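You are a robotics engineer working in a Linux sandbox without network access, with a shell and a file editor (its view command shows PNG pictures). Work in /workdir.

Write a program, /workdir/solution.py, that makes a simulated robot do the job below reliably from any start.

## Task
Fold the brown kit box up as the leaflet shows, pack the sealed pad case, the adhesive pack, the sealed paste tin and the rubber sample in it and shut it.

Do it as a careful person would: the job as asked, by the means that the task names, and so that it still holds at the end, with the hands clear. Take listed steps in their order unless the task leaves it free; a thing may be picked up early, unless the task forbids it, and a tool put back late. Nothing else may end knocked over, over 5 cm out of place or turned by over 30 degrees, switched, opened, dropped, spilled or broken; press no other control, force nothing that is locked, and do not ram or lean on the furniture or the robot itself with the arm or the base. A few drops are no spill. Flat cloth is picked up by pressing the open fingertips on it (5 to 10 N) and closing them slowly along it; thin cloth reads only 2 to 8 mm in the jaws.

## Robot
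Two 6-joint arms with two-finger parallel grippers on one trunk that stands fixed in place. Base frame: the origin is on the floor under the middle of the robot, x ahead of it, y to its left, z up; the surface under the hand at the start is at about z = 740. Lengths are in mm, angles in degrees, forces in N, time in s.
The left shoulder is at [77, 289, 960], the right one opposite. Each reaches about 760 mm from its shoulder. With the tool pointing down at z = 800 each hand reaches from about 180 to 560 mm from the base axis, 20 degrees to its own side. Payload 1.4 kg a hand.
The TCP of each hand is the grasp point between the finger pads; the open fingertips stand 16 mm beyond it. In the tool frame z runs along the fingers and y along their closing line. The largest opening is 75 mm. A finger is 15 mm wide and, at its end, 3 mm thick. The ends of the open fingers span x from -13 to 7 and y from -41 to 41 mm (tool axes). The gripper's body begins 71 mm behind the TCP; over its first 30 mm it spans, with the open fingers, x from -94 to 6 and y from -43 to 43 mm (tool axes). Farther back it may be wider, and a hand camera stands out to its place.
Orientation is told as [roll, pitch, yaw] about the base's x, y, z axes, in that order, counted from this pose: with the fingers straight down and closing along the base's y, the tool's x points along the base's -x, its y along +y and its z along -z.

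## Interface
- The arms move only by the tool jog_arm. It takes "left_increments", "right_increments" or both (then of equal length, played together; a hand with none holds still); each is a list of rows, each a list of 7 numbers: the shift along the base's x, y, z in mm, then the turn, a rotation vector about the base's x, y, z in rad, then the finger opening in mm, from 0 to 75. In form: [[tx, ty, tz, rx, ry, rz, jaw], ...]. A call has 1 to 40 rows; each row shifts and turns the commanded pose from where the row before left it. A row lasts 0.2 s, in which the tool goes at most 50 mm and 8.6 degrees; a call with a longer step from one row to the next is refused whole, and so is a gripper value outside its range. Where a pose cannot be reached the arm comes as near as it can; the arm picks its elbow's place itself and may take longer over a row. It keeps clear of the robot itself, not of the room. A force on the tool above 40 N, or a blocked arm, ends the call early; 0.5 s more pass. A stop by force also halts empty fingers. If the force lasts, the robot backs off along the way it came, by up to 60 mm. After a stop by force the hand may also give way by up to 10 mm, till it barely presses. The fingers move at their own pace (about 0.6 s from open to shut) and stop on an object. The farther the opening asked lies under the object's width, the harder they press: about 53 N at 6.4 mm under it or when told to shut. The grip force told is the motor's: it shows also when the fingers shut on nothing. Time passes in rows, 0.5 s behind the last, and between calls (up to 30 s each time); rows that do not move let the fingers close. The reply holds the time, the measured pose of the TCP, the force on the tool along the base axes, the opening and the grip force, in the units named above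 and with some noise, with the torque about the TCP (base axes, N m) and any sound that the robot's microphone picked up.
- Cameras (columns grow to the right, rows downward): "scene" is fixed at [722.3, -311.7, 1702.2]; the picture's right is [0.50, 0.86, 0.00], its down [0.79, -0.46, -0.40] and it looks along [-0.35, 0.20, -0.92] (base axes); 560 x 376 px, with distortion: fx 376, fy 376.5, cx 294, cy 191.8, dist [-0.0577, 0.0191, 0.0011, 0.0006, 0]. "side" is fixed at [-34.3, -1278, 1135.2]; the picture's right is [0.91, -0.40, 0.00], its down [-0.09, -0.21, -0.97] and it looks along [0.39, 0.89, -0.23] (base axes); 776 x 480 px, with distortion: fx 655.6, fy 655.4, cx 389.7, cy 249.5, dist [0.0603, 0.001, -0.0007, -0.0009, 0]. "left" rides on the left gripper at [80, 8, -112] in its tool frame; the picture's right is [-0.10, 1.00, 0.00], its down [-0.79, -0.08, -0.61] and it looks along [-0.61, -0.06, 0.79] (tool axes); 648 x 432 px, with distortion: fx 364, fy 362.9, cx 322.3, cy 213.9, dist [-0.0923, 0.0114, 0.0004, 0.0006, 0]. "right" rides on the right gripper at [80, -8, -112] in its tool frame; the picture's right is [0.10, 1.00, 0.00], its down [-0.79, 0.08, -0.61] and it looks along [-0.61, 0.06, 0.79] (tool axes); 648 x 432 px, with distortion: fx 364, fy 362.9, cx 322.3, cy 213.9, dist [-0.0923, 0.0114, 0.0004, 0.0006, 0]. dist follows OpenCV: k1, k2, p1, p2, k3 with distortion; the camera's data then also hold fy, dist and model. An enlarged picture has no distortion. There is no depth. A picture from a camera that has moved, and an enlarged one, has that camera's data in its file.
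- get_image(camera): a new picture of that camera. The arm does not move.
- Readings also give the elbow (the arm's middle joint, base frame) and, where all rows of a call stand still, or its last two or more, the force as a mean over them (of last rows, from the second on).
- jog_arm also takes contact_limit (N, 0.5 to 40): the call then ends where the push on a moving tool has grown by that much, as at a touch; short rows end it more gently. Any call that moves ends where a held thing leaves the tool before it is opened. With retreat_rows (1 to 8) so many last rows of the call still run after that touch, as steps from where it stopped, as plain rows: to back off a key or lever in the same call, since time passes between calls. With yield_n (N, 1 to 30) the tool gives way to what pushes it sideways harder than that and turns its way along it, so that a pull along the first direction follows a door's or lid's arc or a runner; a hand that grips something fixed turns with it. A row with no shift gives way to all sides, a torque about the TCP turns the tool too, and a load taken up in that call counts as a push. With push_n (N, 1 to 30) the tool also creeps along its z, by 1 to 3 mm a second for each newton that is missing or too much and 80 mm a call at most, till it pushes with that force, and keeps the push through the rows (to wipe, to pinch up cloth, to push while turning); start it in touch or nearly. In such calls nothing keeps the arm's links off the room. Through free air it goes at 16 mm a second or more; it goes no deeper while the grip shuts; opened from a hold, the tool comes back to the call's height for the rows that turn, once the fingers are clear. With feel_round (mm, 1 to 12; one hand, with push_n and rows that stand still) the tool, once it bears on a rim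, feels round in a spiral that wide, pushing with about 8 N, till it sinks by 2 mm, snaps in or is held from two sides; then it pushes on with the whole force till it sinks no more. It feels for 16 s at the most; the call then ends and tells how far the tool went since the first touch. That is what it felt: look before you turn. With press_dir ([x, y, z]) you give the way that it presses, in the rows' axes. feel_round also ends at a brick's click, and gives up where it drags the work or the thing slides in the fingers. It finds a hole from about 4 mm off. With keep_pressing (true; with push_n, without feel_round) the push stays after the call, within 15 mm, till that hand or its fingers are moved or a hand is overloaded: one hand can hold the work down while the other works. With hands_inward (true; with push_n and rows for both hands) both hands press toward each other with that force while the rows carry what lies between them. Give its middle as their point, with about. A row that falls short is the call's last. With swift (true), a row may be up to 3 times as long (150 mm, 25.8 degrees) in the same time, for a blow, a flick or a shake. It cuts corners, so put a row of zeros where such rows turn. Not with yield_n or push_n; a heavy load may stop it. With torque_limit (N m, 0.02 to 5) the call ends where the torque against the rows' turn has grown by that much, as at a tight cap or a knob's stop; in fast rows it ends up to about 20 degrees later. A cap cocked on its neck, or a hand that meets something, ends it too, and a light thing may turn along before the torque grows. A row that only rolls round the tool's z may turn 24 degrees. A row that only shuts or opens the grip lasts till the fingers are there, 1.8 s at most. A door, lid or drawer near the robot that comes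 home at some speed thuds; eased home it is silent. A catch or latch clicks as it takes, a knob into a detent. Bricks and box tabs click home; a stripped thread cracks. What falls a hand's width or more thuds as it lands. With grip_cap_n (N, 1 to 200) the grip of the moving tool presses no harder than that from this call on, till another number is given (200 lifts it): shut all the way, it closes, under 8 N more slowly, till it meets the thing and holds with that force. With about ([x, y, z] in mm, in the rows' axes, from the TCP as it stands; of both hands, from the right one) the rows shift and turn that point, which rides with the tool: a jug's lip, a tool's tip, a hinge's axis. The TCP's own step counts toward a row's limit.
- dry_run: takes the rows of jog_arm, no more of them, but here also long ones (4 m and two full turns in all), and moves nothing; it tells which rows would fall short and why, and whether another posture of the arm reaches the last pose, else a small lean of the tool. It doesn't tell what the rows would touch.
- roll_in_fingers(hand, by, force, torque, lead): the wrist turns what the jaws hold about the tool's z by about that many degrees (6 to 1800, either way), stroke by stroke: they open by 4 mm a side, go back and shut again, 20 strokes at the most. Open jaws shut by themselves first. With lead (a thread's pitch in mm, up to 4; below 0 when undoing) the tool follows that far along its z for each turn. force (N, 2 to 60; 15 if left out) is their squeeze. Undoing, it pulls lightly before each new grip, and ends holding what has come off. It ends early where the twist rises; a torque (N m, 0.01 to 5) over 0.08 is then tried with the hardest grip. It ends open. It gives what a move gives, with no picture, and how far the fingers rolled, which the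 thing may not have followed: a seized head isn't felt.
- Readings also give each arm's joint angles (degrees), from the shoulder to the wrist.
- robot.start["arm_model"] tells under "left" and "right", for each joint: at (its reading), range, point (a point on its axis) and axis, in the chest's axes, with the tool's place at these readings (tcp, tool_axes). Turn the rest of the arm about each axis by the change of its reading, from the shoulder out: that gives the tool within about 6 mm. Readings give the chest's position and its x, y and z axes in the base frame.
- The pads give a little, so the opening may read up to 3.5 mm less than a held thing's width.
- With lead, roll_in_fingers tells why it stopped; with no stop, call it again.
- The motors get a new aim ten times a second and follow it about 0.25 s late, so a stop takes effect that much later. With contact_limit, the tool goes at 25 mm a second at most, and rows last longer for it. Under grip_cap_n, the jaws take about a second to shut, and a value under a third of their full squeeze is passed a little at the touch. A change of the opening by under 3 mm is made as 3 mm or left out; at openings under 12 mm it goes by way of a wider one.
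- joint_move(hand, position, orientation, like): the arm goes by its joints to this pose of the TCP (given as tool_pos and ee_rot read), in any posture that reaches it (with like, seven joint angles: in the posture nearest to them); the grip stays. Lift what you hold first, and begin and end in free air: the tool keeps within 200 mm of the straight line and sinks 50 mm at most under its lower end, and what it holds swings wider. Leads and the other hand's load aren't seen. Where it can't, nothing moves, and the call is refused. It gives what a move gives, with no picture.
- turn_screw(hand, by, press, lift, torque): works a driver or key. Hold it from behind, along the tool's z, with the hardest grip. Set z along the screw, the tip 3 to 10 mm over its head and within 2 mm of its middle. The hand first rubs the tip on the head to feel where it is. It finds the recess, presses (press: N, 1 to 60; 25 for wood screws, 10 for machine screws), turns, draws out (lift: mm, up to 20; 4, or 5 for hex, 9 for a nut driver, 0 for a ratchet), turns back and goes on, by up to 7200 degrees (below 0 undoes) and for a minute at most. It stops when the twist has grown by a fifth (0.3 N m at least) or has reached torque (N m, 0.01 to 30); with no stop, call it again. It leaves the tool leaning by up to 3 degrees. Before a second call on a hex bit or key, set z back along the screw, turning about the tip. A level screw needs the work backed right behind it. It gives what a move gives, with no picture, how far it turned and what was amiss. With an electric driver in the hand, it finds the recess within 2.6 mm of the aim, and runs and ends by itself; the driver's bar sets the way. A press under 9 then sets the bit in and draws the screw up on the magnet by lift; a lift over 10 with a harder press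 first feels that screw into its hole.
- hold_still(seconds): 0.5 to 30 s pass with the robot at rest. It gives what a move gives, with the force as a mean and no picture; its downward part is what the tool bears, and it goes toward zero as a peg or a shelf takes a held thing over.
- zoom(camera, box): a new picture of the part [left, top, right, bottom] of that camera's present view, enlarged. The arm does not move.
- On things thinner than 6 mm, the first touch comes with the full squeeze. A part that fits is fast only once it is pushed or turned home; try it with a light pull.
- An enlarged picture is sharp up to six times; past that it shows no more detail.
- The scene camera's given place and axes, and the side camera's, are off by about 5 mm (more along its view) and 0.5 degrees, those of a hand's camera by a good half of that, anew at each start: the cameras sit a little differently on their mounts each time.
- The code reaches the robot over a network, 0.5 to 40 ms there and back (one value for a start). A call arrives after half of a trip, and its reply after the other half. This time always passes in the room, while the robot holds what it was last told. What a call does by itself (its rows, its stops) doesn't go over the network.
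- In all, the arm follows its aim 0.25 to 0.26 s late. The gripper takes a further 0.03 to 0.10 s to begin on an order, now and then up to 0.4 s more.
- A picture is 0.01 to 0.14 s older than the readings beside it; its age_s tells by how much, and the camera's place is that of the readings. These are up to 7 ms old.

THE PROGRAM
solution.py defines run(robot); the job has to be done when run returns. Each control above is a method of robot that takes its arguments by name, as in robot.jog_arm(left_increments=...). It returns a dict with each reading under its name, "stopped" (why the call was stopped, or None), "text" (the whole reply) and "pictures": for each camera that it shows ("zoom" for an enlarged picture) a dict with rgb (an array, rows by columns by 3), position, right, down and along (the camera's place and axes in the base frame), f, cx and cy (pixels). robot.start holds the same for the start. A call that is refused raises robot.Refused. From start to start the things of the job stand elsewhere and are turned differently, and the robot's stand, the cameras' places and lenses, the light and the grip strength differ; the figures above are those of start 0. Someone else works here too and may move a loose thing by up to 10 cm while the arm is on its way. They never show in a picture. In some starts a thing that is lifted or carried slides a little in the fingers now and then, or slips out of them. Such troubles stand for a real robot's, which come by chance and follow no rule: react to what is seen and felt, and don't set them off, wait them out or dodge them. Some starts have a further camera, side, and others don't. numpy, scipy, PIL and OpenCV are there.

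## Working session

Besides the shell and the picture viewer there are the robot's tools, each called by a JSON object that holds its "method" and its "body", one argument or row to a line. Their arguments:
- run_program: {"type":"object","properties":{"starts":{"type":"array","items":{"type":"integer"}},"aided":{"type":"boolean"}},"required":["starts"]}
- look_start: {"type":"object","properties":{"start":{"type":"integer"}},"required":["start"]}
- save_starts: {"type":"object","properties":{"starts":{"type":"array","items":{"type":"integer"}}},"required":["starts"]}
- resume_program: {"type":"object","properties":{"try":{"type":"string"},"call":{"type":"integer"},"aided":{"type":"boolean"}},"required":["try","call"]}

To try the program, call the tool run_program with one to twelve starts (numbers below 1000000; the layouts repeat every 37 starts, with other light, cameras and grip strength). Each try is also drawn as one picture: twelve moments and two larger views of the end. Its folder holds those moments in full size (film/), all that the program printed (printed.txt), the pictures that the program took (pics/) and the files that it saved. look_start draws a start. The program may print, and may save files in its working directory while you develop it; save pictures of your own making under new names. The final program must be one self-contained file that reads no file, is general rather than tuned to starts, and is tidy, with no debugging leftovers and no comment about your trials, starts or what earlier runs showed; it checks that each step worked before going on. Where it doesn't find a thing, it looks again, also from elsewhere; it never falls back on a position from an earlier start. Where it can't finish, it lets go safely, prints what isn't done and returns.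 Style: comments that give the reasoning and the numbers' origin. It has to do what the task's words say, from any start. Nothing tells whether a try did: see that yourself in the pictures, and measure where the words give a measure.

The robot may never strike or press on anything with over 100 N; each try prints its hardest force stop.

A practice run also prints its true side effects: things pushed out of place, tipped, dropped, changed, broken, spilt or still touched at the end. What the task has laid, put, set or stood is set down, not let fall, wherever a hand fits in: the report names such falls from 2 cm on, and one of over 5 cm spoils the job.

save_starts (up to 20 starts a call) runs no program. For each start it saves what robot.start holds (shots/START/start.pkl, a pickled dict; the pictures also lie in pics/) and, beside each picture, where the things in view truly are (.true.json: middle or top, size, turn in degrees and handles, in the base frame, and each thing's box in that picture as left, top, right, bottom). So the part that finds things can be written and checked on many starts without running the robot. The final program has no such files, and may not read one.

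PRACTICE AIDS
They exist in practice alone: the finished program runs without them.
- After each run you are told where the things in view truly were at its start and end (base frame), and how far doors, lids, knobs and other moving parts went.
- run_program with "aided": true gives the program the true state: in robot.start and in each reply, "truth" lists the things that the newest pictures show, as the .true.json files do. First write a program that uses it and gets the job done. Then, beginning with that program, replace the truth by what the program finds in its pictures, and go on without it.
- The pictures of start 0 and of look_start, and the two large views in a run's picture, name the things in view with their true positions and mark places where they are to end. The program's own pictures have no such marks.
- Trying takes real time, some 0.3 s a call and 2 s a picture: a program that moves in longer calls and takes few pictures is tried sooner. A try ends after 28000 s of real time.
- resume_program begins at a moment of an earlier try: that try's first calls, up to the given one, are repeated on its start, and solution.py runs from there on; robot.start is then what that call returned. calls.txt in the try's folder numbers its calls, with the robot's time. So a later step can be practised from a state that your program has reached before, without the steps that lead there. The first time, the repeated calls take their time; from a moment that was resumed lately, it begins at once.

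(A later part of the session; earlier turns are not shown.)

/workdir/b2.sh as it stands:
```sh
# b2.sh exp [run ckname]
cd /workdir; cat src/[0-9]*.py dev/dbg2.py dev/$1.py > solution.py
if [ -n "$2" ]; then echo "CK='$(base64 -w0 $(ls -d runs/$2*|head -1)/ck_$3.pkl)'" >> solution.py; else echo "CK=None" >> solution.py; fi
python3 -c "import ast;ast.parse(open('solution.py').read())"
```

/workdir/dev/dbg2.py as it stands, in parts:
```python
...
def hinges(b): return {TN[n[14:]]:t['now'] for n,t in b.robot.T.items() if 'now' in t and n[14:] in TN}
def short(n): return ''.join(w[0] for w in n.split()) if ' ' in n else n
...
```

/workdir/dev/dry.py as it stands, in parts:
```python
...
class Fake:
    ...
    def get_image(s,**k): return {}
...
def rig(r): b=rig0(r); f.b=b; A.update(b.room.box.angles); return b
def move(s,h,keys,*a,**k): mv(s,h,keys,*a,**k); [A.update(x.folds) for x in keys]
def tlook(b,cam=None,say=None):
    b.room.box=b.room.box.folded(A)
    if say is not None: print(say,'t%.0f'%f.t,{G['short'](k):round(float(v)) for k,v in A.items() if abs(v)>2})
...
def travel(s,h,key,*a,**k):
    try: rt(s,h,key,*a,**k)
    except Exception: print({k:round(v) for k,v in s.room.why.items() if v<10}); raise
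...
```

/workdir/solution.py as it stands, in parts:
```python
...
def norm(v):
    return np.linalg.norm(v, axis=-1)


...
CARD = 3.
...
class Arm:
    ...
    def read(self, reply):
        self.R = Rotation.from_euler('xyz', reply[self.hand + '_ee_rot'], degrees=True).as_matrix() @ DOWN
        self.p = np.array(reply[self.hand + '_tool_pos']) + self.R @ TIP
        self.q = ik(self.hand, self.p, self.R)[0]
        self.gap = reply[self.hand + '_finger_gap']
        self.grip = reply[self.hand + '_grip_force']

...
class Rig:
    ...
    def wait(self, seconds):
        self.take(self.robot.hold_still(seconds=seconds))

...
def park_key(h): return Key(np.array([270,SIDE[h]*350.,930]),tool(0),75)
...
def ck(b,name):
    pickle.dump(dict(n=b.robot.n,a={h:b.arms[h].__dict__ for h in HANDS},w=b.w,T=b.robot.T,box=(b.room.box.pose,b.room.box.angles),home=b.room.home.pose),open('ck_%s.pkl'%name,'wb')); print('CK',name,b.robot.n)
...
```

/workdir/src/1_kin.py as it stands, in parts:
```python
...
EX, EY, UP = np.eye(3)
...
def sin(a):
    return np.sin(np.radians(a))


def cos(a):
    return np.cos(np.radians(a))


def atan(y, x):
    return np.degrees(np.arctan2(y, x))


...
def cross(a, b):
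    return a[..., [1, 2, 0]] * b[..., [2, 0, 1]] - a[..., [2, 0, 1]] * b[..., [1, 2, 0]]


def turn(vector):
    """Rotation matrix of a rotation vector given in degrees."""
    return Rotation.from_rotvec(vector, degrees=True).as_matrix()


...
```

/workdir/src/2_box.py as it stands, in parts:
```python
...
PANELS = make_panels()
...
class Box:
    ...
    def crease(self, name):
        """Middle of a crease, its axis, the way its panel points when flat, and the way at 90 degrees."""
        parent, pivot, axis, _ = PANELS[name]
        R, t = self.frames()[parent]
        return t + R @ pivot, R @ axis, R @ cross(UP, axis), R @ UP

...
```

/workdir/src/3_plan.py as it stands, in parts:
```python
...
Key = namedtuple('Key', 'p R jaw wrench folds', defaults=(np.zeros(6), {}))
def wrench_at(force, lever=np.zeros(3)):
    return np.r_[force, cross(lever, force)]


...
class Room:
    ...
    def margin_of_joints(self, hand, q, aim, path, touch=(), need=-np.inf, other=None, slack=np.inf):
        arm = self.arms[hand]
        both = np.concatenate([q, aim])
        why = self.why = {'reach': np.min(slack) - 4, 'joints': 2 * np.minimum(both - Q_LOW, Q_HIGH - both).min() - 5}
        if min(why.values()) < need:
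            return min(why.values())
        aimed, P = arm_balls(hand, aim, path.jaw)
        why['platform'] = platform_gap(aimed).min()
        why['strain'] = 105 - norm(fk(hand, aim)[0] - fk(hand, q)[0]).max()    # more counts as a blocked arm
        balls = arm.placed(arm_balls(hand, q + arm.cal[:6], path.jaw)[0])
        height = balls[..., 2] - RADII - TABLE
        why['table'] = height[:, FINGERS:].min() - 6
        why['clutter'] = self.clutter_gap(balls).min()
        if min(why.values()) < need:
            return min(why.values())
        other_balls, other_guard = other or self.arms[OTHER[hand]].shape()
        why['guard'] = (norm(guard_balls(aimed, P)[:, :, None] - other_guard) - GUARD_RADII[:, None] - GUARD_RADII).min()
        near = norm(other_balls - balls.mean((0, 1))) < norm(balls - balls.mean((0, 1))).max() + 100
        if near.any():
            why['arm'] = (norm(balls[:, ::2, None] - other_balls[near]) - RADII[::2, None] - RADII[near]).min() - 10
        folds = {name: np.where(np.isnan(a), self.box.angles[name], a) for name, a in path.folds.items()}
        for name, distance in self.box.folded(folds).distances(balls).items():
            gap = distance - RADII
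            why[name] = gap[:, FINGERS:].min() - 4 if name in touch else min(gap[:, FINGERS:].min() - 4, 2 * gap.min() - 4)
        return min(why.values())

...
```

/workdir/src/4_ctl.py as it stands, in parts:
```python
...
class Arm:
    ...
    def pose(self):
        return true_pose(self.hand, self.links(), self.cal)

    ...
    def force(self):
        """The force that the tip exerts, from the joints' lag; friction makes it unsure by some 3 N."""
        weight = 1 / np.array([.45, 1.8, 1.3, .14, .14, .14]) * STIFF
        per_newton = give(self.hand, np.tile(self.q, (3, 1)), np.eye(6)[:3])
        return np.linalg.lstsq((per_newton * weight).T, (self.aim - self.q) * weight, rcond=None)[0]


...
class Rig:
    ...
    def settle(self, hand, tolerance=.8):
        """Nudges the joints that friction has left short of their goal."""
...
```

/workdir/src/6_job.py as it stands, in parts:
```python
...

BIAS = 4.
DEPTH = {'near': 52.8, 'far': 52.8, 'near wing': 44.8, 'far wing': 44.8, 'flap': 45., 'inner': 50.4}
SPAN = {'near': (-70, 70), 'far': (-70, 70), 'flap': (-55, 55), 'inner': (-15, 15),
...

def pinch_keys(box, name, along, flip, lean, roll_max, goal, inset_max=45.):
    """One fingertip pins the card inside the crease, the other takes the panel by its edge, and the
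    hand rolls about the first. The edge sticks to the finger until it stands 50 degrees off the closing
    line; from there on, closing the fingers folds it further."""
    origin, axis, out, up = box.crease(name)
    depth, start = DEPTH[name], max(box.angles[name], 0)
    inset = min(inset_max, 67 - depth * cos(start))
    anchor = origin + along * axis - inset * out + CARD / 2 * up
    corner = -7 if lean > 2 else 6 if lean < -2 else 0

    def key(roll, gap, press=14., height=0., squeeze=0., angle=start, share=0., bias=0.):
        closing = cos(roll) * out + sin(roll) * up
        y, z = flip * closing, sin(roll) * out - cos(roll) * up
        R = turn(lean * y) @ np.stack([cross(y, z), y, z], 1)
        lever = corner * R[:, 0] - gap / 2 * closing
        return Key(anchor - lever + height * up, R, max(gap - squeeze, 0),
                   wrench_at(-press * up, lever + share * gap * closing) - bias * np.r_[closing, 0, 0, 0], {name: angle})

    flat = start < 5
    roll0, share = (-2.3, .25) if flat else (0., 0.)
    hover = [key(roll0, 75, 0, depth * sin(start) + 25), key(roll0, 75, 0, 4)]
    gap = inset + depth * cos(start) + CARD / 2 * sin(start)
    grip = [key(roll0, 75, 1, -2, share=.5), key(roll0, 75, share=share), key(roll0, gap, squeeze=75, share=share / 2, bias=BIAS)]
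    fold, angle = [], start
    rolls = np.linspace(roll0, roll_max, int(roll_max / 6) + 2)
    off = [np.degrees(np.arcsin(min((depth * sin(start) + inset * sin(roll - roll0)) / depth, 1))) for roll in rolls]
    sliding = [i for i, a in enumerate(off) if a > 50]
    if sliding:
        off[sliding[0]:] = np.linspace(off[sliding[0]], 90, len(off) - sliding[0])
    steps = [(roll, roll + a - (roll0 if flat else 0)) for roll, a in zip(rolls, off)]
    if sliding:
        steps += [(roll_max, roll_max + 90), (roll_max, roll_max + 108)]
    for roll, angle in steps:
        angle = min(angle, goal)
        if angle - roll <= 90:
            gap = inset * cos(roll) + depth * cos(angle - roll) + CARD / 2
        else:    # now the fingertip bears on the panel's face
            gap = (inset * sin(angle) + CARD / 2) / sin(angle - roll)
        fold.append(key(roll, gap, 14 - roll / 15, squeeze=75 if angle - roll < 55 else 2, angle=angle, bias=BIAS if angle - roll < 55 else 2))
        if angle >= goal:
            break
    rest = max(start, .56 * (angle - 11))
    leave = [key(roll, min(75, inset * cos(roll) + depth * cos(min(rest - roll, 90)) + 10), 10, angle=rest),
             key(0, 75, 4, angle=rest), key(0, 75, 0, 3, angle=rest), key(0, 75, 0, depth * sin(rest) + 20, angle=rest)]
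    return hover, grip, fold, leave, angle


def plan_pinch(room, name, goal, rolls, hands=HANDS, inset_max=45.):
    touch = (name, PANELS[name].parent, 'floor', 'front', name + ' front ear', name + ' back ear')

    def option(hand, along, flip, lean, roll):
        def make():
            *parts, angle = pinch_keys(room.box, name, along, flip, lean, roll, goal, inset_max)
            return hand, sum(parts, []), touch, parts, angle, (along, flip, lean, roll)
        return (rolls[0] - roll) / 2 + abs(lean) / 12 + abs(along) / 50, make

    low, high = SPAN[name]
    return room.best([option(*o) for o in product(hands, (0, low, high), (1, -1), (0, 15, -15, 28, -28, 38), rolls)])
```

{"method": "resume_program", "body": {
  "try": "029_start16",
  "call": 26,
  "aided": true
}}

```text
start 16: the program ran to its end; ended at 124 s after 54 calls; force stops 0; side effects: none; picture: runs/034_start16/film.png
truly, at the start (base frame, mm): brown kit box middle [397.0, -194.0, 741.0], turned 180.0 degrees; sealed pad case middle [445.0, 61.0, 749.0], turned 17.0 degrees; brown kit box inside top [397.0, -196.0, 743.0], turned 180.0 degrees; adhesive pack middle [576.0, 88.0, 750.0], turned 80.0 degrees; sealed paste tin middle [350.0, 85.0, 749.0], turned 73.0 degrees; rubber sample middle [282.0, 67.0, 749.0], turned 94.0 degrees; brown kit box right side middle [279.0, -194.0, 741.0], turned to 0.0 degrees (shut 90.0, open 0.0); brown kit box back wall middle [396.0, -308.0, 741.0], turned to -0.0 degrees (shut 90.0, open 0.0); brown kit box right back ear middle [278.0, -306.0, 741.0], turned to 0.0 degrees (shut 90.0, open 0.0); brown kit box front wall middle [397.0, -81.0, 741.0], turned to -0.0 degrees (shut 90.0, open 0.0); brown kit box right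 front ear middle [279.0, -81.0, 741.0], turned to -0.0 degrees (shut 90.0, open 0.0); brown kit box wall top middle [397.0, -51.0, 741.0], turned to -0.0 degrees (shut 90.0, open 0.0); brown kit box left side middle [515.0, -195.0, 741.0], turned to 0.0 degrees (shut 90.0, open 0.0); brown kit box inner wall middle [397.0, -22.0, 741.0], turned to -0.0 degrees (shut 90.0, open 0.0); brown kit box left back ear middle [514.0, -307.0, 741.0], turned to 0.0 degrees (shut 90.0, open 0.0); brown kit box left front ear middle [515.0, -82.0, 741.0], turned to -0.0 degrees (shut 90.0, open 0.0)
truly, at the end (base frame, mm): brown kit box middle [357.0, -201.0, 741.0], turned -177.0 degrees; sealed pad case middle [445.0, 61.0, 749.0], turned 17.0 degrees; brown kit box inside top [357.0, -203.0, 743.0], turned -177.0 degrees; adhesive pack middle [576.0, 88.0, 750.0], turned 80.0 degrees; sealed paste tin middle [350.0, 85.0, 749.0], turned 73.0 degrees; rubber sample middle [282.0, 67.0, 749.0], turned 94.0 degrees; brown kit box left side middle [472.0, -196.0, 754.0], turned to 27.9 degrees (shut 90.0, open 0.0); brown kit box left back ear middle [477.0, -308.0, 754.0], turned to -0.0 degrees (shut 90.0, open 0.0); brown kit box left front ear middle [466.0, -83.0, 754.0], turned to 0.0 degrees (shut 90.0, open 0.0); brown kit box back wall middle [362.0, -314.0, 742.0], turned to 0.0 degrees (shut 90.0, open 0.0); brown kit box front wall middle [351.0, -88.0, 742.0], turned to 0.4 degrees (shut 90.0, open 0.0); brown kit box wall top middle [350.0, -58.0, 742.0], turned to -0.0 degrees (shut 90.0, open 0.0); box leaflet middle [697.0, -220.0, 873.0], turned -90.0 degrees; brown kit box inner wall middle [348.0, -29.0, 742.0], turned to -0.0 degrees (shut 90.0, open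 0.0); brown kit box left lid wing middle [475.0, -420.0, 742.0], turned to 0.1 degrees (shut 90.0, open 0.0); brown kit box right side middle [239.0, -207.0, 742.0], turned to 0.0 degrees (shut 90.0, open 0.0)
truly, parts that move: brown kit box right side turns from 90 (shut) to 0 (open) degrees: 0 at the start, 0 to 0 on the way, 0 at the end; brown kit box back wall turns from 90 (shut) to 0 (open) degrees: -0 at the start, -0 to 0.1 on the way, 0 at the end; brown kit box right back ear turns from 90 (shut) to 0 (open) degrees: 0 at the start, 0 to 0 on the way, 0 at the end; brown kit box front wall turns from 90 (shut) to 0 (open) degrees: -0 at the start, -0 to 0.4 on the way, 0.4 at the end; brown kit box right front ear turns from 90 (shut) to 0 (open) degrees: -0 at the start, -0 to -0 on the way, 0 at the end; brown kit box wall top turns from 90 (shut) to 0 (open) degrees: -0 at the start, -0 to -0 on the way, -0 at the end; brown kit box left side turns from 90 (shut) to 0 (open) degrees: 0 at the start, 0 to 63.8 on the way, 27.9 at the end; brown kit box inner wall turns from 90 (shut) to 0 (open) degrees: -0 at the start, -0 to -0 on the way, -0 at the end
 t51 [0.1 0.1 0. ] tilt 0 
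far (-70, -1, 0, 24) m6: [r-2 i14 gap65 g9 a0] [r7 i13 gap55 g0 a0]13 [r15 i13 gap31 g0 a0]27 [r20 i11 gap13 g0 a0]33
   t70 [-2.4  0.   0.5] tilt 0 
far (-70, -1, 0, 24) m7: [r-2 i8 gap55 g8 a1] [r6 i13 gap49 g13 a9]13 [r17 i13 gap48 g13 a20]27 [r22 i14 gap48 g13 a25]33
   t86 [-14.2  -2.2   1.9] tilt 0 far=6
far (0, -1, 15, 45) m14: [r1 i2 gap50 g8 a6] [r10 i11 gap47 g11 a14]20 [r21 i13 gap47 g11 a25]34 [r32 i14 gap47 g11 a36]48 [r43 i16 gap47 g11 a47]62
   t104 [-26.2  -4.8   2.1] tilt 0 far=17
far (0, -1, 15, 45) m17: [r1 i8 gap53 g5 a20] [r11 i7 gap48 g11 a31]32 [r21 i17 gap47 g14 a41]47 [r32 i18 gap47 g13 a52]61 [r43 i20 gap47 g11 a64]76
   t124 [-39.8  -7.    3.1] tilt 0 far=28
CK far 80
no plan near {'reach': np.float64(264.4734531838605), 'joints': np.float64(25.042132656848707), 'platform': np.float64(-47.395039996012656), 'strain': np.float64(58.96076858919381), 'table': np.float64(4.379935024187262), 'clutter': np.float64(217.56346493844174)}
```

```bash
cd /workdir; cat > dev/x4.py <<'E'
def state(b,h,name):
    A=b.arms[h]; p,R=A.pose(); o,ax,out,up=b.room.box.crease(name); e=R[:,1]*np.sign(R[:,1]@out); i=p-e*A.gap/2-o
    return ' [r%.1f i%.0f,%.1f gap%.1f g%.0f F%.0f a%.0f]'%(atan(e@up,e@out),-i@out,i@up+1.5,A.gap,A.grip,A.force()[2],hinges(b)[name])
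def run(robot):
    b=rig(robot); b.travel('left',park_key('left')); h='right'
    for name,flip,lean,press,cap in (('far',-1,0,8,20),('near',1,0,6,20),('near',1,15,6,20)):
        tlook(b,say='')
        origin,axis,out,up=b.room.box.crease(name)
        def key(roll,press,height=0,jaw=66,share=.5):
            closing=cos(roll)*out+sin(roll)*up; y,z=flip*closing,sin(roll)*out-cos(roll)*up; R=turn(lean*y)@np.stack([cross(y,z),y,z],1)
            lever=(-7 if lean else 0)*R[:,0]-24*closing
            return Key(origin+3*out+1.5*up-lever+height*up,R,jaw,wrench_at(-press*up,lever+share*48*closing))
        b.travel(h,key(-2.6,0,25)); b.move(h,[key(-2.6,0,4)],rest=1); b.settle(h); b.move(h,[key(-2.6,1,-2),key(-2.6,press)],4,rest=1); s=name+state(b,h,name)
        for i in range(2): b.move(h,[key(-2.6,press,jaw=0)],4,rest=4,grip_cap_n=cap); s+=state(b,h,name)
        if b.arms[h].gap>40:
            for roll in (10,22,34): b.move(h,[key(roll,press,jaw=0,share=0)],8,rest=1,grip_cap_n=cap); s+=state(b,h,name)
            b.move(h,[key(34,press,jaw=70,share=0),key(0,0,3,jaw=70)],8,rest=1)
        print(s); b.move(h,[key(0,0,40,jaw=70)])
    tlook(b,say='')
E
sh b2.sh x4 029 cal; python3 dev/dry.py 2>&1 | tail -3 | cut -c1-150
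```

```text
 t27 {}
near [r-2.6 i6,5.3 gap66.0 g0 F-0 a0] [r-2.6 i-27,3.9 gap0.0 g0 F-0 a0] [r-2.6 i-27,3.9 gap0.0 g0 F-0 a0]
 t35 {}
```

{"method": "resume_program", "body": {
  "try": "029_start16",
  "call": 26,
  "aided": true
}}

```text
start 16: the program ran to its end; ended at 103 s after 33 calls; force stops 0; side effects: none; picture: runs/035_start16/film.png
truly, at the start (base frame, mm): brown kit box middle [397.0, -194.0, 741.0], turned 180.0 degrees; sealed pad case middle [445.0, 61.0, 749.0], turned 17.0 degrees; brown kit box inside top [397.0, -196.0, 743.0], turned 180.0 degrees; adhesive pack middle [576.0, 88.0, 750.0], turned 80.0 degrees; sealed paste tin middle [350.0, 85.0, 749.0], turned 73.0 degrees; rubber sample middle [282.0, 67.0, 749.0], turned 94.0 degrees; brown kit box right side middle [279.0, -194.0, 741.0], turned to 0.0 degrees (shut 90.0, open 0.0); brown kit box back wall middle [396.0, -308.0, 741.0], turned to -0.0 degrees (shut 90.0, open 0.0); brown kit box right back ear middle [278.0, -306.0, 741.0], turned to 0.0 degrees (shut 90.0, open 0.0); brown kit box front wall middle [397.0, -81.0, 741.0], turned to -0.0 degrees (shut 90.0, open 0.0); brown kit box right front ear middle [279.0, -81.0, 741.0], turned to -0.0 degrees (shut 90.0, open 0.0); brown kit box wall top middle [397.0, -51.0, 741.0], turned to -0.0 degrees (shut 90.0, open 0.0); brown kit box left side middle [515.0, -195.0, 741.0], turned to 0.0 degrees (shut 90.0, open 0.0); brown kit box inner wall middle [397.0, -22.0, 741.0], turned to -0.0 degrees (shut 90.0, open 0.0); brown kit box left back ear middle [514.0, -307.0, 741.0], turned to 0.0 degrees (shut 90.0, open 0.0); brown kit box left front ear middle [515.0, -82.0, 741.0], turned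 to -0.0 degrees (shut 90.0, open 0.0)
truly, at the end (base frame, mm): brown kit box middle [424.0, -198.0, 742.0], turned 178.0 degrees; sealed pad case middle [445.0, 61.0, 749.0], turned 17.0 degrees; brown kit box inside top [424.0, -200.0, 743.0], turned 178.0 degrees; adhesive pack middle [576.0, 88.0, 750.0], turned 80.0 degrees; sealed paste tin middle [350.0, 85.0, 749.0], turned 73.0 degrees; rubber sample middle [282.0, 67.0, 749.0], turned 94.0 degrees; brown kit box right side middle [305.0, -194.0, 742.0], turned to -0.0 degrees (shut 90.0, open 0.0); brown kit box right front ear middle [309.0, -82.0, 742.0], turned to 0.3 degrees (shut 90.0, open 0.0); brown kit box right back ear middle [302.0, -307.0, 742.0], turned to 0.3 degrees (shut 90.0, open 0.0); brown kit box front wall middle [427.0, -85.0, 742.0], turned to 0.0 degrees (shut 90.0, open 0.0); brown kit box back wall middle [420.0, -311.0, 742.0], turned to -0.0 degrees (shut 90.0, open 0.0); brown kit box wall top middle [428.0, -55.0, 742.0], turned to -0.0 degrees (shut 90.0, open 0.0); brown kit box inner wall middle [429.0, -25.0, 742.0], turned to -0.0 degrees (shut 90.0, open 0.0); brown kit box right lid wing middle [309.0, -419.0, 742.0], turned to 0.1 degrees (shut 90.0, open 0.0); brown kit box left side middle [542.0, -201.0, 742.0], turned to 0.0 degrees (shut 90.0, open 0.0); brown kit box lid middle [417.0, -419.0, 742.0], turned to 0.0 degrees (shut 90.0, open 0.0)
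truly, parts that move: brown kit box right side turns from 90 (shut) to 0 (open) degrees: 0 at the start, -0.1 to 0.1 on the way, -0 at the end; brown kit box back wall turns from 90 (shut) to 0 (open) degrees: -0 at the start, -0 to -0 on the way, -0 at the end; brown kit box right back ear turns from 90 (shut) to 0 (open) degrees: 0 at the start, 0 to 0.3 on the way, 0.3 at the end; brown kit box front wall turns from 90 (shut) to 0 (open) degrees: -0 at the start, -0 to 0.1 on the way, 0 at the end; brown kit box right front ear turns from 90 (shut) to 0 (open) degrees: -0 at the start, -0 to 0.3 on the way, 0.3 at the end; brown kit box wall top turns from 90 (shut) to 0 (open) degrees: -0 at the start, -0 to -0 on the way, -0 at the end; brown kit box left side turns from 90 (shut) to 0 (open) degrees: 0 at the start, -0.1 to 0 on the way, 0 at the end; brown kit box inner wall turns from 90 (shut) to 0 (open) degrees: -0 at the start, -0 to -0 on the way, -0 at the end
 t51 [0.1 0.1 0. ] tilt 0 
far [r-2.6 i6,2.5 gap65.0 g0 F-8 a0] [r-1.0 i-35,2.4 gap0.0 g16 F-7 a-0] [r-1.0 i-35,2.4 gap0.0 g15 F-7 a-0]
 t70 [-5.  -1.   0.6] tilt 0 
near [r-2.2 i5,3.5 gap66.6 g0 F-3 a0] [r-0.5 i-35,3.8 gap0.0 g1 F-4 a-0] [r-0.5 i-35,3.8 gap0.0 g1 F-4 a-0]
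 t86 [ 9.4 -2.4 -0.5] tilt 0 
near [r-2.6 i5,6.1 gap65.9 g0 F-5 a0] [r-1.4 i-34,5.8 gap0.0 g0 F-5 a-0] [r-1.4 i-34,5.7 gap0.0 g0 F-5 a-0]
 t103 [27.  -3.6 -1.4] tilt 0
```

```bash
cd /workdir
python3 - <<'E'
s=open('src/6_job.py').read()
a=s.index("def pinch_keys"); b=s.index("def plan_pinch")
s=s[:a]+'''def pinch_keys(box, name, along, flip, lean, roll_max, goal, inset_max=45.):
    """One fingertip pins the card inside the crease, the other takes the panel by its edge, and the
    hand rolls about the first. The edge sticks to the finger until it stands 50 degrees off the closing
    line; from there on, closing the fingers folds it further."""
    origin, axis, out, up = box.crease(name)
    depth, start = DEPTH[name], max(box.angles[name], 0)
    inset = min(inset_max, 69 - depth * cos(start))
    anchor = origin + along * axis - inset * out + CARD / 2 * up
    corner = -7 if lean > 2 else 6 if lean < -2 else 0
    flat = start < 4

    def key(roll, gap, press, height=0., jaw=None, angle=start, share=0., slide=0.):
        closing = cos(roll) * out + sin(roll) * up
        y, z = flip * closing, sin(roll) * out - cos(roll) * up
        R = turn(lean * y) @ np.stack([cross(y, z), y, z], 1)
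        lever = corner * R[:, 0] - gap / 2 * closing
        return Key(anchor - lever + height * up + slide * out, R, gap if jaw is None else jaw,
                   wrench_at(-press * up, lever + share * gap * closing), {name: angle})

    gap = inset + depth * cos(start) + CARD / 2 * sin(start)
    roll0, share, press, slide = (-2.4, .45, 17., 75 - gap) if flat else (-1. * (start < 8), 0., 14., 0.)
    hover = [key(roll0, 75, 0, depth * sin(start) + 25), key(roll0, 75, 0, 4)]
    grip = [key(roll0, 75, 1, -2, share=.5), key(roll0, 75, press, share=share),
            key(roll0, gap, press, jaw=0, share=share, slide=slide)]
    fold, angle = [], start
    rolls = np.linspace(roll0, roll_max, int(roll_max / 6) + 2)
    off = [np.degrees(np.arcsin(min((depth * sin(start - roll0) + inset * (sin(roll) - sin(roll0))) / depth, 1)))
           for roll in rolls]
    sliding = [i for i, a in enumerate(off) if a > 50]
    if sliding:
        off[sliding[0]:] = np.linspace(off[sliding[0]], 90, len(off) - sliding[0])
    steps = list(zip(rolls, rolls + off))[1:]
    if sliding:
        steps += [(roll_max, roll_max + 90), (roll_max, roll_max + 108)]
    for roll, angle in steps:
        angle = min(angle, goal)
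        if angle - roll <= 90:
            gap = inset * cos(roll) + depth * cos(angle - roll) + CARD / 2 * sin(angle - roll)
        else:    # now the fingertip bears on the panel's face
            gap = (inset * sin(angle) + CARD / 2) / sin(angle - roll)
        fold.append(key(roll, gap, press - roll / 15, jaw=0 if angle - roll < 50 else gap - 2, angle=angle, slide=slide))
        if angle >= goal:
            break
    rest = max(start, .56 * (angle - 11))
    wide = min(75, inset * cos(roll) + depth * cos(min(rest - roll, 90)) + 10)
    leave = [key(roll, wide, 10, angle=rest, slide=slide), key(0, 75, 4, angle=rest, slide=slide),
             key(0, 75, 0, 3, angle=rest, slide=slide), key(0, 75, 0, depth * sin(rest) + 20, angle=rest, slide=slide)]
    return hover, grip, fold, leave, angle


'''+s[b:]
s=s.replace("BIAS = 4.\n","")
open('src/6_job.py','w').write(s)
E
cat > dev/x1.py <<'E'
def state(b,h,name):
    A=b.arms[h]; p,R=A.pose(); o,ax,out,up=b.room.box.crease(name); e=R[:,1]*np.sign(R[:,1]@out); i=p-e*A.gap/2-o
    return ' [r%.1f gap%.0f g%.0f F%.0f/%.0f a%.0f]'%(atan(e@up,e@out),A.gap,A.grip,-A.force()[2],norm(np.array(b.reply[h+'_contact_force'])),hinges(b)[name])
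def pinch(b,name,goal,rolls,cap,hold=0,**kw):
    o,m=plan_pinch(b.room,name,goal,rolls,['right'],**kw)
    if o is None: print('no plan',name,b.room.why); raise SystemExit
    h,_,_,(hover,grip,fold,leave),angle,par=o; A=b.arms[h]
    b.travel(h,hover[0]); b.move(h,hover[1:],rest=1); b.settle(h)
    b.move(h,grip[:2],4); s='%s %s m%.0f:'%(name,par,m)+state(b,h,name); b.move(h,grip[2:],4,rest=6,grip_cap_n=cap); s+=state(b,h,name)
    for i in range(0,len(fold),2):
        k=fold[i:i+2]; b.move(h,k,8,grip_cap_n=cap); s+=state(b,h,name)+'%.0f'%k[-1].folds[name]
        if hinges(b)[name]<k[-1].folds[name]-35 or A.gap<5: break
    if hold: b.wait(hold)
    b.move(h,leave,12,grip_cap_n=200); print(s); tlook(b,say='  ')
def run(robot):
    b=rig(robot); b.travel('left',park_key('left')); tlook(b,say='')
    for name in ('near','far'):
        for i in range(4):
            a=b.room.box.angles[name]
            if a>66: break
            pinch(b,name,137,(30,24) if a<4 else (45,40,35),12 if a<4 else 8)
        ck(b,name)
E
sh b2.sh x1 029 cal; python3 dev/dry.py 2>&1 | tail -3 | cut -c1-150
```

```text
   t81 {'near': 71, 'far': 38}
far (0, 1, 0, 45) m10: [r0.0 gap75 g0 F15/0 a38] [r0.0 gap0 g0 F15/0 a38] [r11.4 gap0 g0 F16/0 a57]57
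   t96 {'near': 71, 'far': 71}
```

{"method": "resume_program", "body": {
  "try": "029_start16",
  "call": 26,
  "aided": true
}}

```text
start 16: the program ran to its end; ended at 199 s after 102 calls; force stops 0; side effects: none; picture: runs/036_start16/film.png
truly, at the start (base frame, mm): brown kit box middle [397.0, -194.0, 741.0], turned 180.0 degrees; sealed pad case middle [445.0, 61.0, 749.0], turned 17.0 degrees; brown kit box inside top [397.0, -196.0, 743.0], turned 180.0 degrees; adhesive pack middle [576.0, 88.0, 750.0], turned 80.0 degrees; sealed paste tin middle [350.0, 85.0, 749.0], turned 73.0 degrees; rubber sample middle [282.0, 67.0, 749.0], turned 94.0 degrees; brown kit box right side middle [279.0, -194.0, 741.0], turned to 0.0 degrees (shut 90.0, open 0.0); brown kit box back wall middle [396.0, -308.0, 741.0], turned to -0.0 degrees (shut 90.0, open 0.0); brown kit box right back ear middle [278.0, -306.0, 741.0], turned to 0.0 degrees (shut 90.0, open 0.0); brown kit box front wall middle [397.0, -81.0, 741.0], turned to -0.0 degrees (shut 90.0, open 0.0); brown kit box right front ear middle [279.0, -81.0, 741.0], turned to -0.0 degrees (shut 90.0, open 0.0); brown kit box wall top middle [397.0, -51.0, 741.0], turned to -0.0 degrees (shut 90.0, open 0.0); brown kit box left side middle [515.0, -195.0, 741.0], turned to 0.0 degrees (shut 90.0, open 0.0); brown kit box inner wall middle [397.0, -22.0, 741.0], turned to -0.0 degrees (shut 90.0, open 0.0); brown kit box left back ear middle [514.0, -307.0, 741.0], turned to 0.0 degrees (shut 90.0, open 0.0); brown kit box left front ear middle [515.0, -82.0, 741.0], turned to -0.0 degrees (shut 90.0, open 0.0)
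truly, at the end (base frame, mm): brown kit box middle [404.0, -196.0, 741.0], turned 177.0 degrees; sealed pad case middle [445.0, 61.0, 749.0], turned 17.0 degrees; brown kit box inside top [404.0, -197.0, 743.0], turned 177.0 degrees; adhesive pack middle [576.0, 88.0, 750.0], turned 80.0 degrees; sealed paste tin middle [350.0, 85.0, 749.0], turned 73.0 degrees; rubber sample middle [282.0, 67.0, 749.0], turned 94.0 degrees; brown kit box left back ear middle [517.0, -314.0, 743.0], turned to 0.3 degrees (shut 90.0, open 0.0); brown kit box left side middle [522.0, -201.0, 743.0], turned to 2.5 degrees (shut 90.0, open 0.0); brown kit box back wall middle [399.0, -309.0, 742.0], turned to 0.1 degrees (shut 90.0, open 0.0); brown kit box left lid wing middle [501.0, -425.0, 742.0], turned to 0.0 degrees (shut 90.0, open 0.0); box leaflet middle [697.0, -220.0, 873.0], turned -90.0 degrees; brown kit box left front ear middle [528.0, -89.0, 743.0], turned to 0.0 degrees (shut 90.0, open 0.0); brown kit box lid middle [394.0, -417.0, 742.0], turned to -0.1 degrees (shut 90.0, open 0.0); brown kit box front wall middle [410.0, -83.0, 742.0], turned to 0.1 degrees (shut 90.0, open 0.0); brown kit box right back ear middle [283.0, -303.0, 751.0], turned to 0.3 degrees (shut 90.0, open 0.0); brown kit box wall top middle [411.0, -53.0, 742.0], turned to 0.0 degrees (shut 90.0, open 0.0)
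truly, parts that move: brown kit box right side turns from 90 (shut) to 0 (open) degrees: 0 at the start, 0 to 51 on the way, 21.5 at the end; brown kit box back wall turns from 90 (shut) to 0 (open) degrees: -0 at the start, -0 to 0.2 on the way, 0.1 at the end; brown kit box right back ear turns from 90 (shut) to 0 (open) degrees: 0 at the start, 0 to 0.3 on the way, 0.3 at the end; brown kit box front wall turns from 90 (shut) to 0 (open) degrees: -0 at the start, -0 to 0.2 on the way, 0.1 at the end; brown kit box right front ear turns from 90 (shut) to 0 (open) degrees: -0 at the start, -0 to -0 on the way, 0 at the end; brown kit box wall top turns from 90 (shut) to 0 (open) degrees: -0 at the start, -0 to -0 on the way, 0 at the end; brown kit box left side turns from 90 (shut) to 0 (open) degrees: 0 at the start, 0 to 13.8 on the way, 2.5 at the end; brown kit box inner wall turns from 90 (shut) to 0 (open) degrees: -0 at the start, -0 to -0 on the way, 0 at the end
 t51 [0.1 0.1 0. ] tilt 0 
near (0, 1, 15, 30) m9: [r-2.6 gap75 g0 F16/11 a0] [r-3.8 gap68 g7 F11/12 a0] [r7.8 gap65 g0 F21/17 a0]14 [r17.2 gap36 g0 F15/14 a0]28 [r26.4 gap12 g0 F12/12 a0]42
   t71 [-8.2  1.8  0.6] tilt 0 
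near (0, 1, 15, 30) m4: [r-2.5 gap75 g0 F16/12 a0] [r-3.7 gap59 g8 F15/11 a1] [r8.6 gap55 g9 F19/16 a11]14 [r19.0 gap37 g0 F14/15 a1]28 [r27.9 gap0 g33 F11/10 a1]42
   t90 [-11.2   1.8   1.3] tilt 0 
near (0, 1, 15, 30) m2: [r-2.7 gap75 g0 F15/9 a1] [r-3.4 gap59 g7 F14/12 a3] [r8.6 gap55 g8 F18/16 a16]15 [r20.3 gap49 g12 F15/17 a22]29 [r31.1 gap49 g12 F14/15 a33]43
   t105 [-10.4   2.2   1. ] tilt 0 near=9
near (0, 1, 15, 45) m2: [r0.1 gap75 g0 F15/9 a9] [r0.8 gap67 g6 F17/15 a10] [r12.5 gap60 g5 F16/14 a24]24 [r23.9 gap53 g5 F14/13 a34]39 [r35.4 gap49 g5 F9/13 a41]53 [r45.8 gap46 g8 F10/13 a51]67
   t124 [-0.4  2.8 -0.2] tilt 0 near=22
CK near 77
far (0, 1, 0, 30) m6: [r-2.4 gap73 g0 F15/16 a0] [r-2.9 gap58 g14 F16/16 a0] [r8.4 gap57 g8 F19/13 a13]14 [r18.6 gap43 g0 F14/10 a1]28 [r26.5 gap0 g8 F9/6 a1]42
   t147 [ 1.   1.2 -0.8] tilt 0 near=22
far (0, 1, 0, 30) m5: [r-2.3 gap75 g0 F16/14 a1] [r-2.8 gap60 g10 F17/16 a1] [r8.3 gap59 g7 F18/15 a14]15 [r17.8 gap37 g0 F16/12 a2]29 [r27.1 gap12 g0 F10/8 a2]43
   t163 [ 5.8  0.6 -1.5] tilt 0 near=22 far=2
far (70, 1, 0, 30) m2: [r-2.4 gap75 g0 F16/14 a2] [r-2.8 gap60 g8 F18/17 a2] [r8.9 gap54 g3 F14/14 a12]17 [r18.0 gap31 g0 F11/13 a2]31 [r27.0 gap10 g0 F6/7 a2]45
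   t181 [ 5.8  0.1 -2. ] tilt 0 near=22 far=2
far (70, 1, 0, 30) m3: [r-2.4 gap75 g0 F15/16 a2] [r-2.9 gap59 g7 F16/17 a2] [r8.8 gap53 g0 F14/13 a3]17 [r17.6 gap30 g0 F12/11 a2]31 [r26.5 gap3 g0 F10/8 a2]45
   t198 [ 7.5 -1.3 -2.3] tilt 0 near=22 far=2
CK far 128
```

```bash
cd /workdir; cut -c1-190 runs/019_start12/printed.txt | head -20; cut -c1-150 runs/020_start12/printed.txt | head -24; grep -n -i "cap" runs/036_start16/calls.txt | head -3 | cut -c1-300
```

```text
 r t 60.4 tip [325.7 -73.5 740.1] err [-1.6  2.1 -1.3] lag [-0.3  2.9  2.1  1.9  5.2  0. ] F [ 1.8  2.7 10.7] push [ -2.7  -1.  -15.5] gap 74.9
-2 rs=1.2 [-111.     2.4   -0.3] roll -1.0 gap 70.9 13.7 [ -2.5  -1.4 -23.4] [-1. -1.  1.] (4.0, 0)
CK sq 37
3 rs=7.3 [-110.2    2.4    2.7] roll 3.3 gap 70.6 12.9 [ -3.2  -1.4 -22.2] [-1. -1.  1.] (4.0, 0)
8 rs=13.9 [-109.4    2.3    5.5] roll 8.1 gap 70.2 10.4 [ -3.3  -1.1 -19.9] [-1. -1.  1.] (4.0, 0)
14 rs=22.1 [-108.5    2.4    9.3] roll 14.2 gap 68.4 9.7 [ -3.   -0.7 -18. ] [-1. -1.  1.] (4.0, 0)
20 rs=30.0 [-107.3    2.4   12.6] roll 20.4 gap 66.6 8.9 [ -2.3  -0.4 -16.2] [-1. -1.  1.] (4.0, 0)
27 rs=13.2 [-97.6   2.9  10.1] roll 26.4 gap 39.2 0.1 [ -2.3  -0.1 -15.4] [-2.  0.  1.] (4.0, 0)
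34 rs=13.2 [-86.6   4.3   4.4] roll 33.0 gap 14.0 0.1 [ -0.5  -0.2 -13.8] [-3.  0.  1.] (4.0, 0)
   SHORT right row 2 (row 2: joint 4 at its end (1 is at the shoulder); short by 6.0 mm and 1.0 degrees)
   STOP stopped in row 3 (right hand): the force on the tool passed its limit at 40 N (the readings are from after the stop); the commanded pose is now the measured one
42 rs=13.9 [-74.7   7.8   3.7] roll 30.7 gap 0.0 0.1 [0. 0. 0.] [4. 5. 1.] (4.0, 0)
CK r42 48
   SHORT right row 1 (row 1: joint 4 at its end (1 is at the shoulder); short by 24.0 mm and 5.0 degrees)
42 rs=13.9 [-78.7   7.3   5.7] roll 31.4 gap 7.9 0.0 [0. 0. 0.] [4. 4. 1.] (4.0, 0)
30 rs=13.9 [-86.   10.3  19. ] roll 26.0 gap 74.5 0.0 [-3.  -1.2 -7.5] [24.  8.  1.] (2.0, 0)
20 rs=13.9 [-92.9   7.4  13.3] roll 17.4 gap 74.5 0.1 [-1.7 -0.4 -5.8] [20.  6.  1.] (3.0, 0)
rs=13.9
rs=13.9
CK end 53
0 rs=14.9 exp gap 69 roll 0.3 gap 73.1 8.5 [ -2.1  -1.8 -22.3] [19.  6.  1.] (3.0, 0)
6 rs=23.4 exp gap 68 roll 6.1 gap 72.4 12.6 [ -3.2  -1.4 -23.5] [19.  6.  1.] (3.0, 0)
12 rs=32.0 exp gap 68 roll 12.0 gap 69.8 10.1 [ -3.2  -1.  -20.9] [19.  6.  1.] (3.0, 0)
18 rs=40.7 exp gap 66 roll 18.1 gap 68.0 8.5 [ -3.1  -0.8 -19.9] [19.  6.  1.] (3.0, 0)
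24 rs=48.7 exp gap 65 roll 23.9 gap 65.5 7.2 [ -2.7  -0.6 -18.6] [19.  6.  1.] (3.0, 0)
set rs=20.5
CK s0 70
0 rs=22.5 exp gap 69 roll 0.5 gap 70.2 12.6 [ -2.1  -2.  -23.6] [19.  5.  1.] (2.0, 0)
6 rs=31.4 exp gap 68 roll 6.6 gap 68.0 9.9 [ -3.1  -1.1 -22.5] [19.  5.  1.] (2.0, 0)
12 rs=39.8 exp gap 67 roll 12.2 gap 65.9 8.9 [ -3.2  -1.  -20.7] [19.  5.  1.] (2.0, 0)
18 rs=48.9 exp gap 65 roll 18.5 gap 63.7 6.8 [ -3.1  -0.7 -20.3] [19.  5.  1.] (2.0, 0)
24 rs=54.3 exp gap 64 roll 24.9 gap 57.2 5.3 [ -2.5  -0.6 -19. ] [22.  6.  1.] (2.0, 0)
set rs=23.9
CK s1 86
0 rs=24.8 exp gap 69 roll 0.6 gap 73.4 8.1 [ -2.1  -1.8 -22.4] [21.  5.  1.] (2.0, 0)
6 rs=34.0 exp gap 68 roll 6.2 gap 71.6 8.5 [ -3.2  -1.1 -22.1] [21.  5.  1.] (2.0, 0)
12 rs=43.6 exp gap 66 roll 12.5 gap 67.0 8.8 [ -3.1  -1.  -21.2] [21.  5.  1.] (2.0, 0)
18 rs=51.1 exp gap 65 roll 18.6 gap 61.9 7.4 [ -2.8  -0.8 -19.8] [23.  5.  1.] (2.0, 0)
24 rs=55.6 exp gap 62 roll 25.1 gap 55.8 5.7 [ -2.4  -0.8 -19.4] [26.  5.  1.] (2.0, 0)
set rs=27.0
CK s2 102
0 rs=27.8 exp gap 69 roll 0.4 gap 73.1 6.9 [ -2.2  -1.9 -22.7] [26.  4.  1.] (2.0, 0)
   STOP stopped in row 3 (right hand): the force on the tool passed its limit at 40 N (the readings are from after the stop); the commanded pose is no
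6 rs=31.6 exp gap 68 roll 2.1 gap 69.5 2.9 [0. 0. 0.] [26.  4.  1.] (2.0, 0)
```

```bash
cd /workdir; python3 - <<'E'
s=open('src/6_job.py').read()
s=s.replace("inset = min(inset_max, 69 - depth * cos(start))","inset = min(inset_max, 70.5 - depth * cos(start))")
s=s.replace("(-2.4, .45, 17., 75 - gap) if flat else (-1. * (start < 8), 0., 14., 0.)","(-2.4, .15, 20., (75 - gap) / 2) if flat else (-1. * (start < 8), 0., 17., 0.)")
s=s.replace("touch = (name, PANELS[name].parent, 'floor', 'front', name + ' front ear', name + ' back ear')","touch = (name, PANELS[name].parent, 'floor', 'front', name + ' front ear', name + ' back ear')")
open('src/6_job.py','w').write(s)
s=open('src/3_plan.py').read()
s=s.replace("why['strain'] = 105 -","why['strain'] = 112 -")
open('src/3_plan.py','w').write(s)
E
cat > dev/x5.py <<'E'
def roll_of(b,h,name):
    e=b.arms[h].pose()[1][:,1]; o,ax,out,up=b.room.box.crease(name); e=e*np.sign(e@out); return atan(e@up,e@out)
def total(b,name): d=hinges(b); return d.get(name,0)+(d.get('top',0) if name=='inner' else 0)
def pinch(b,name,goal,rolls,cap,**kw):
    o,m=plan_pinch(b.room,name,goal,rolls,['right'],**kw)
    if o is None: print('no plan',name); return False
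    h,_,_,(hover,grip,fold,leave),angle,par=o; A=b.arms[h]
    b.travel(h,hover[0]); b.move(h,hover[1:],rest=1); b.settle(h); b.robot.get_image(camera=h)
    b.move(h,grip[:2],4); s='%s %s r%.1f F%.0f'%(short(name),par,roll_of(b,h,name),-A.force()[2]); b.move(h,grip[2:],4,rest=4,grip_cap_n=cap); s+=' | r%.1f F%.0f gap%.0f/%.0f g%.0f'%(roll_of(b,h,name),-A.force()[2],A.gap,70.5,A.grip)
    b.move(h,fold,12,grip_cap_n=cap); s+=' | r%.0f F%.0f gap%.0f g%.0f a%.0f/%.0f'%(roll_of(b,h,name),-A.force()[2],A.gap,A.grip,total(b,name),angle)
    b.move(h,leave,12,grip_cap_n=200); p0=b.room.box.pose; tlook(b,h); print(s,'set %.0f'%total(b,name),b.room.box.pose-p0); return True
def run(robot):
    b=rig(robot); b.travel('left',park_key('left')); tlook(b); t=time.time()
    for name in ('near','far','inner','near wing','far wing'):
        for i in range(2):
            try:
                if total(b,name)>4 or not pinch(b,name,137,(30,24),14): break
            except Stopped as e:
                print(name,e); k=b.arms['right'].key(); b.move('right',[k._replace(p=k.p+50*UP,jaw=75)]); tlook(b)
    print('real',time.time()-t)
E
sh b2.sh x5 029 cal; python3 dev/dry.py 2>&1 | tail -8 | cut -c1-150; sh b2.sh x5
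```

```text
near (0, 1, 15, 30) r-2.5 F15 | r-2.5 F15 gap0/70 g0 | r30 F19 gap0 g0 a43/43 set 18 [0. 0. 0.]
far (0, -1, 0, 30) r-2.3 F21 | r-2.3 F21 gap0/70 g0 | r30 F11 gap0 g0 a43/43 set 18 [0. 0. 0.]
inner (0, 1, 0, 30) r-2.3 F19 | r-2.3 F19 gap0/70 g0 | r30 F12 gap0 g0 a45/45 set 19 [0. 0. 0.]
nw (0, -1, 0, 30) r-2.6 F14 | r-2.6 F14 gap0/70 g0 | r30 F16 gap0 g0 a51/51 set 22 [0. 0. 0.]
fw (0, 1, 0, 30) r-2.3 F21 | r-2.3 F21 gap0/70 g0 | r30 F11 gap0 g0 a51/51 set 22 [0. 0. 0.]
real 0.48509907722473145
```

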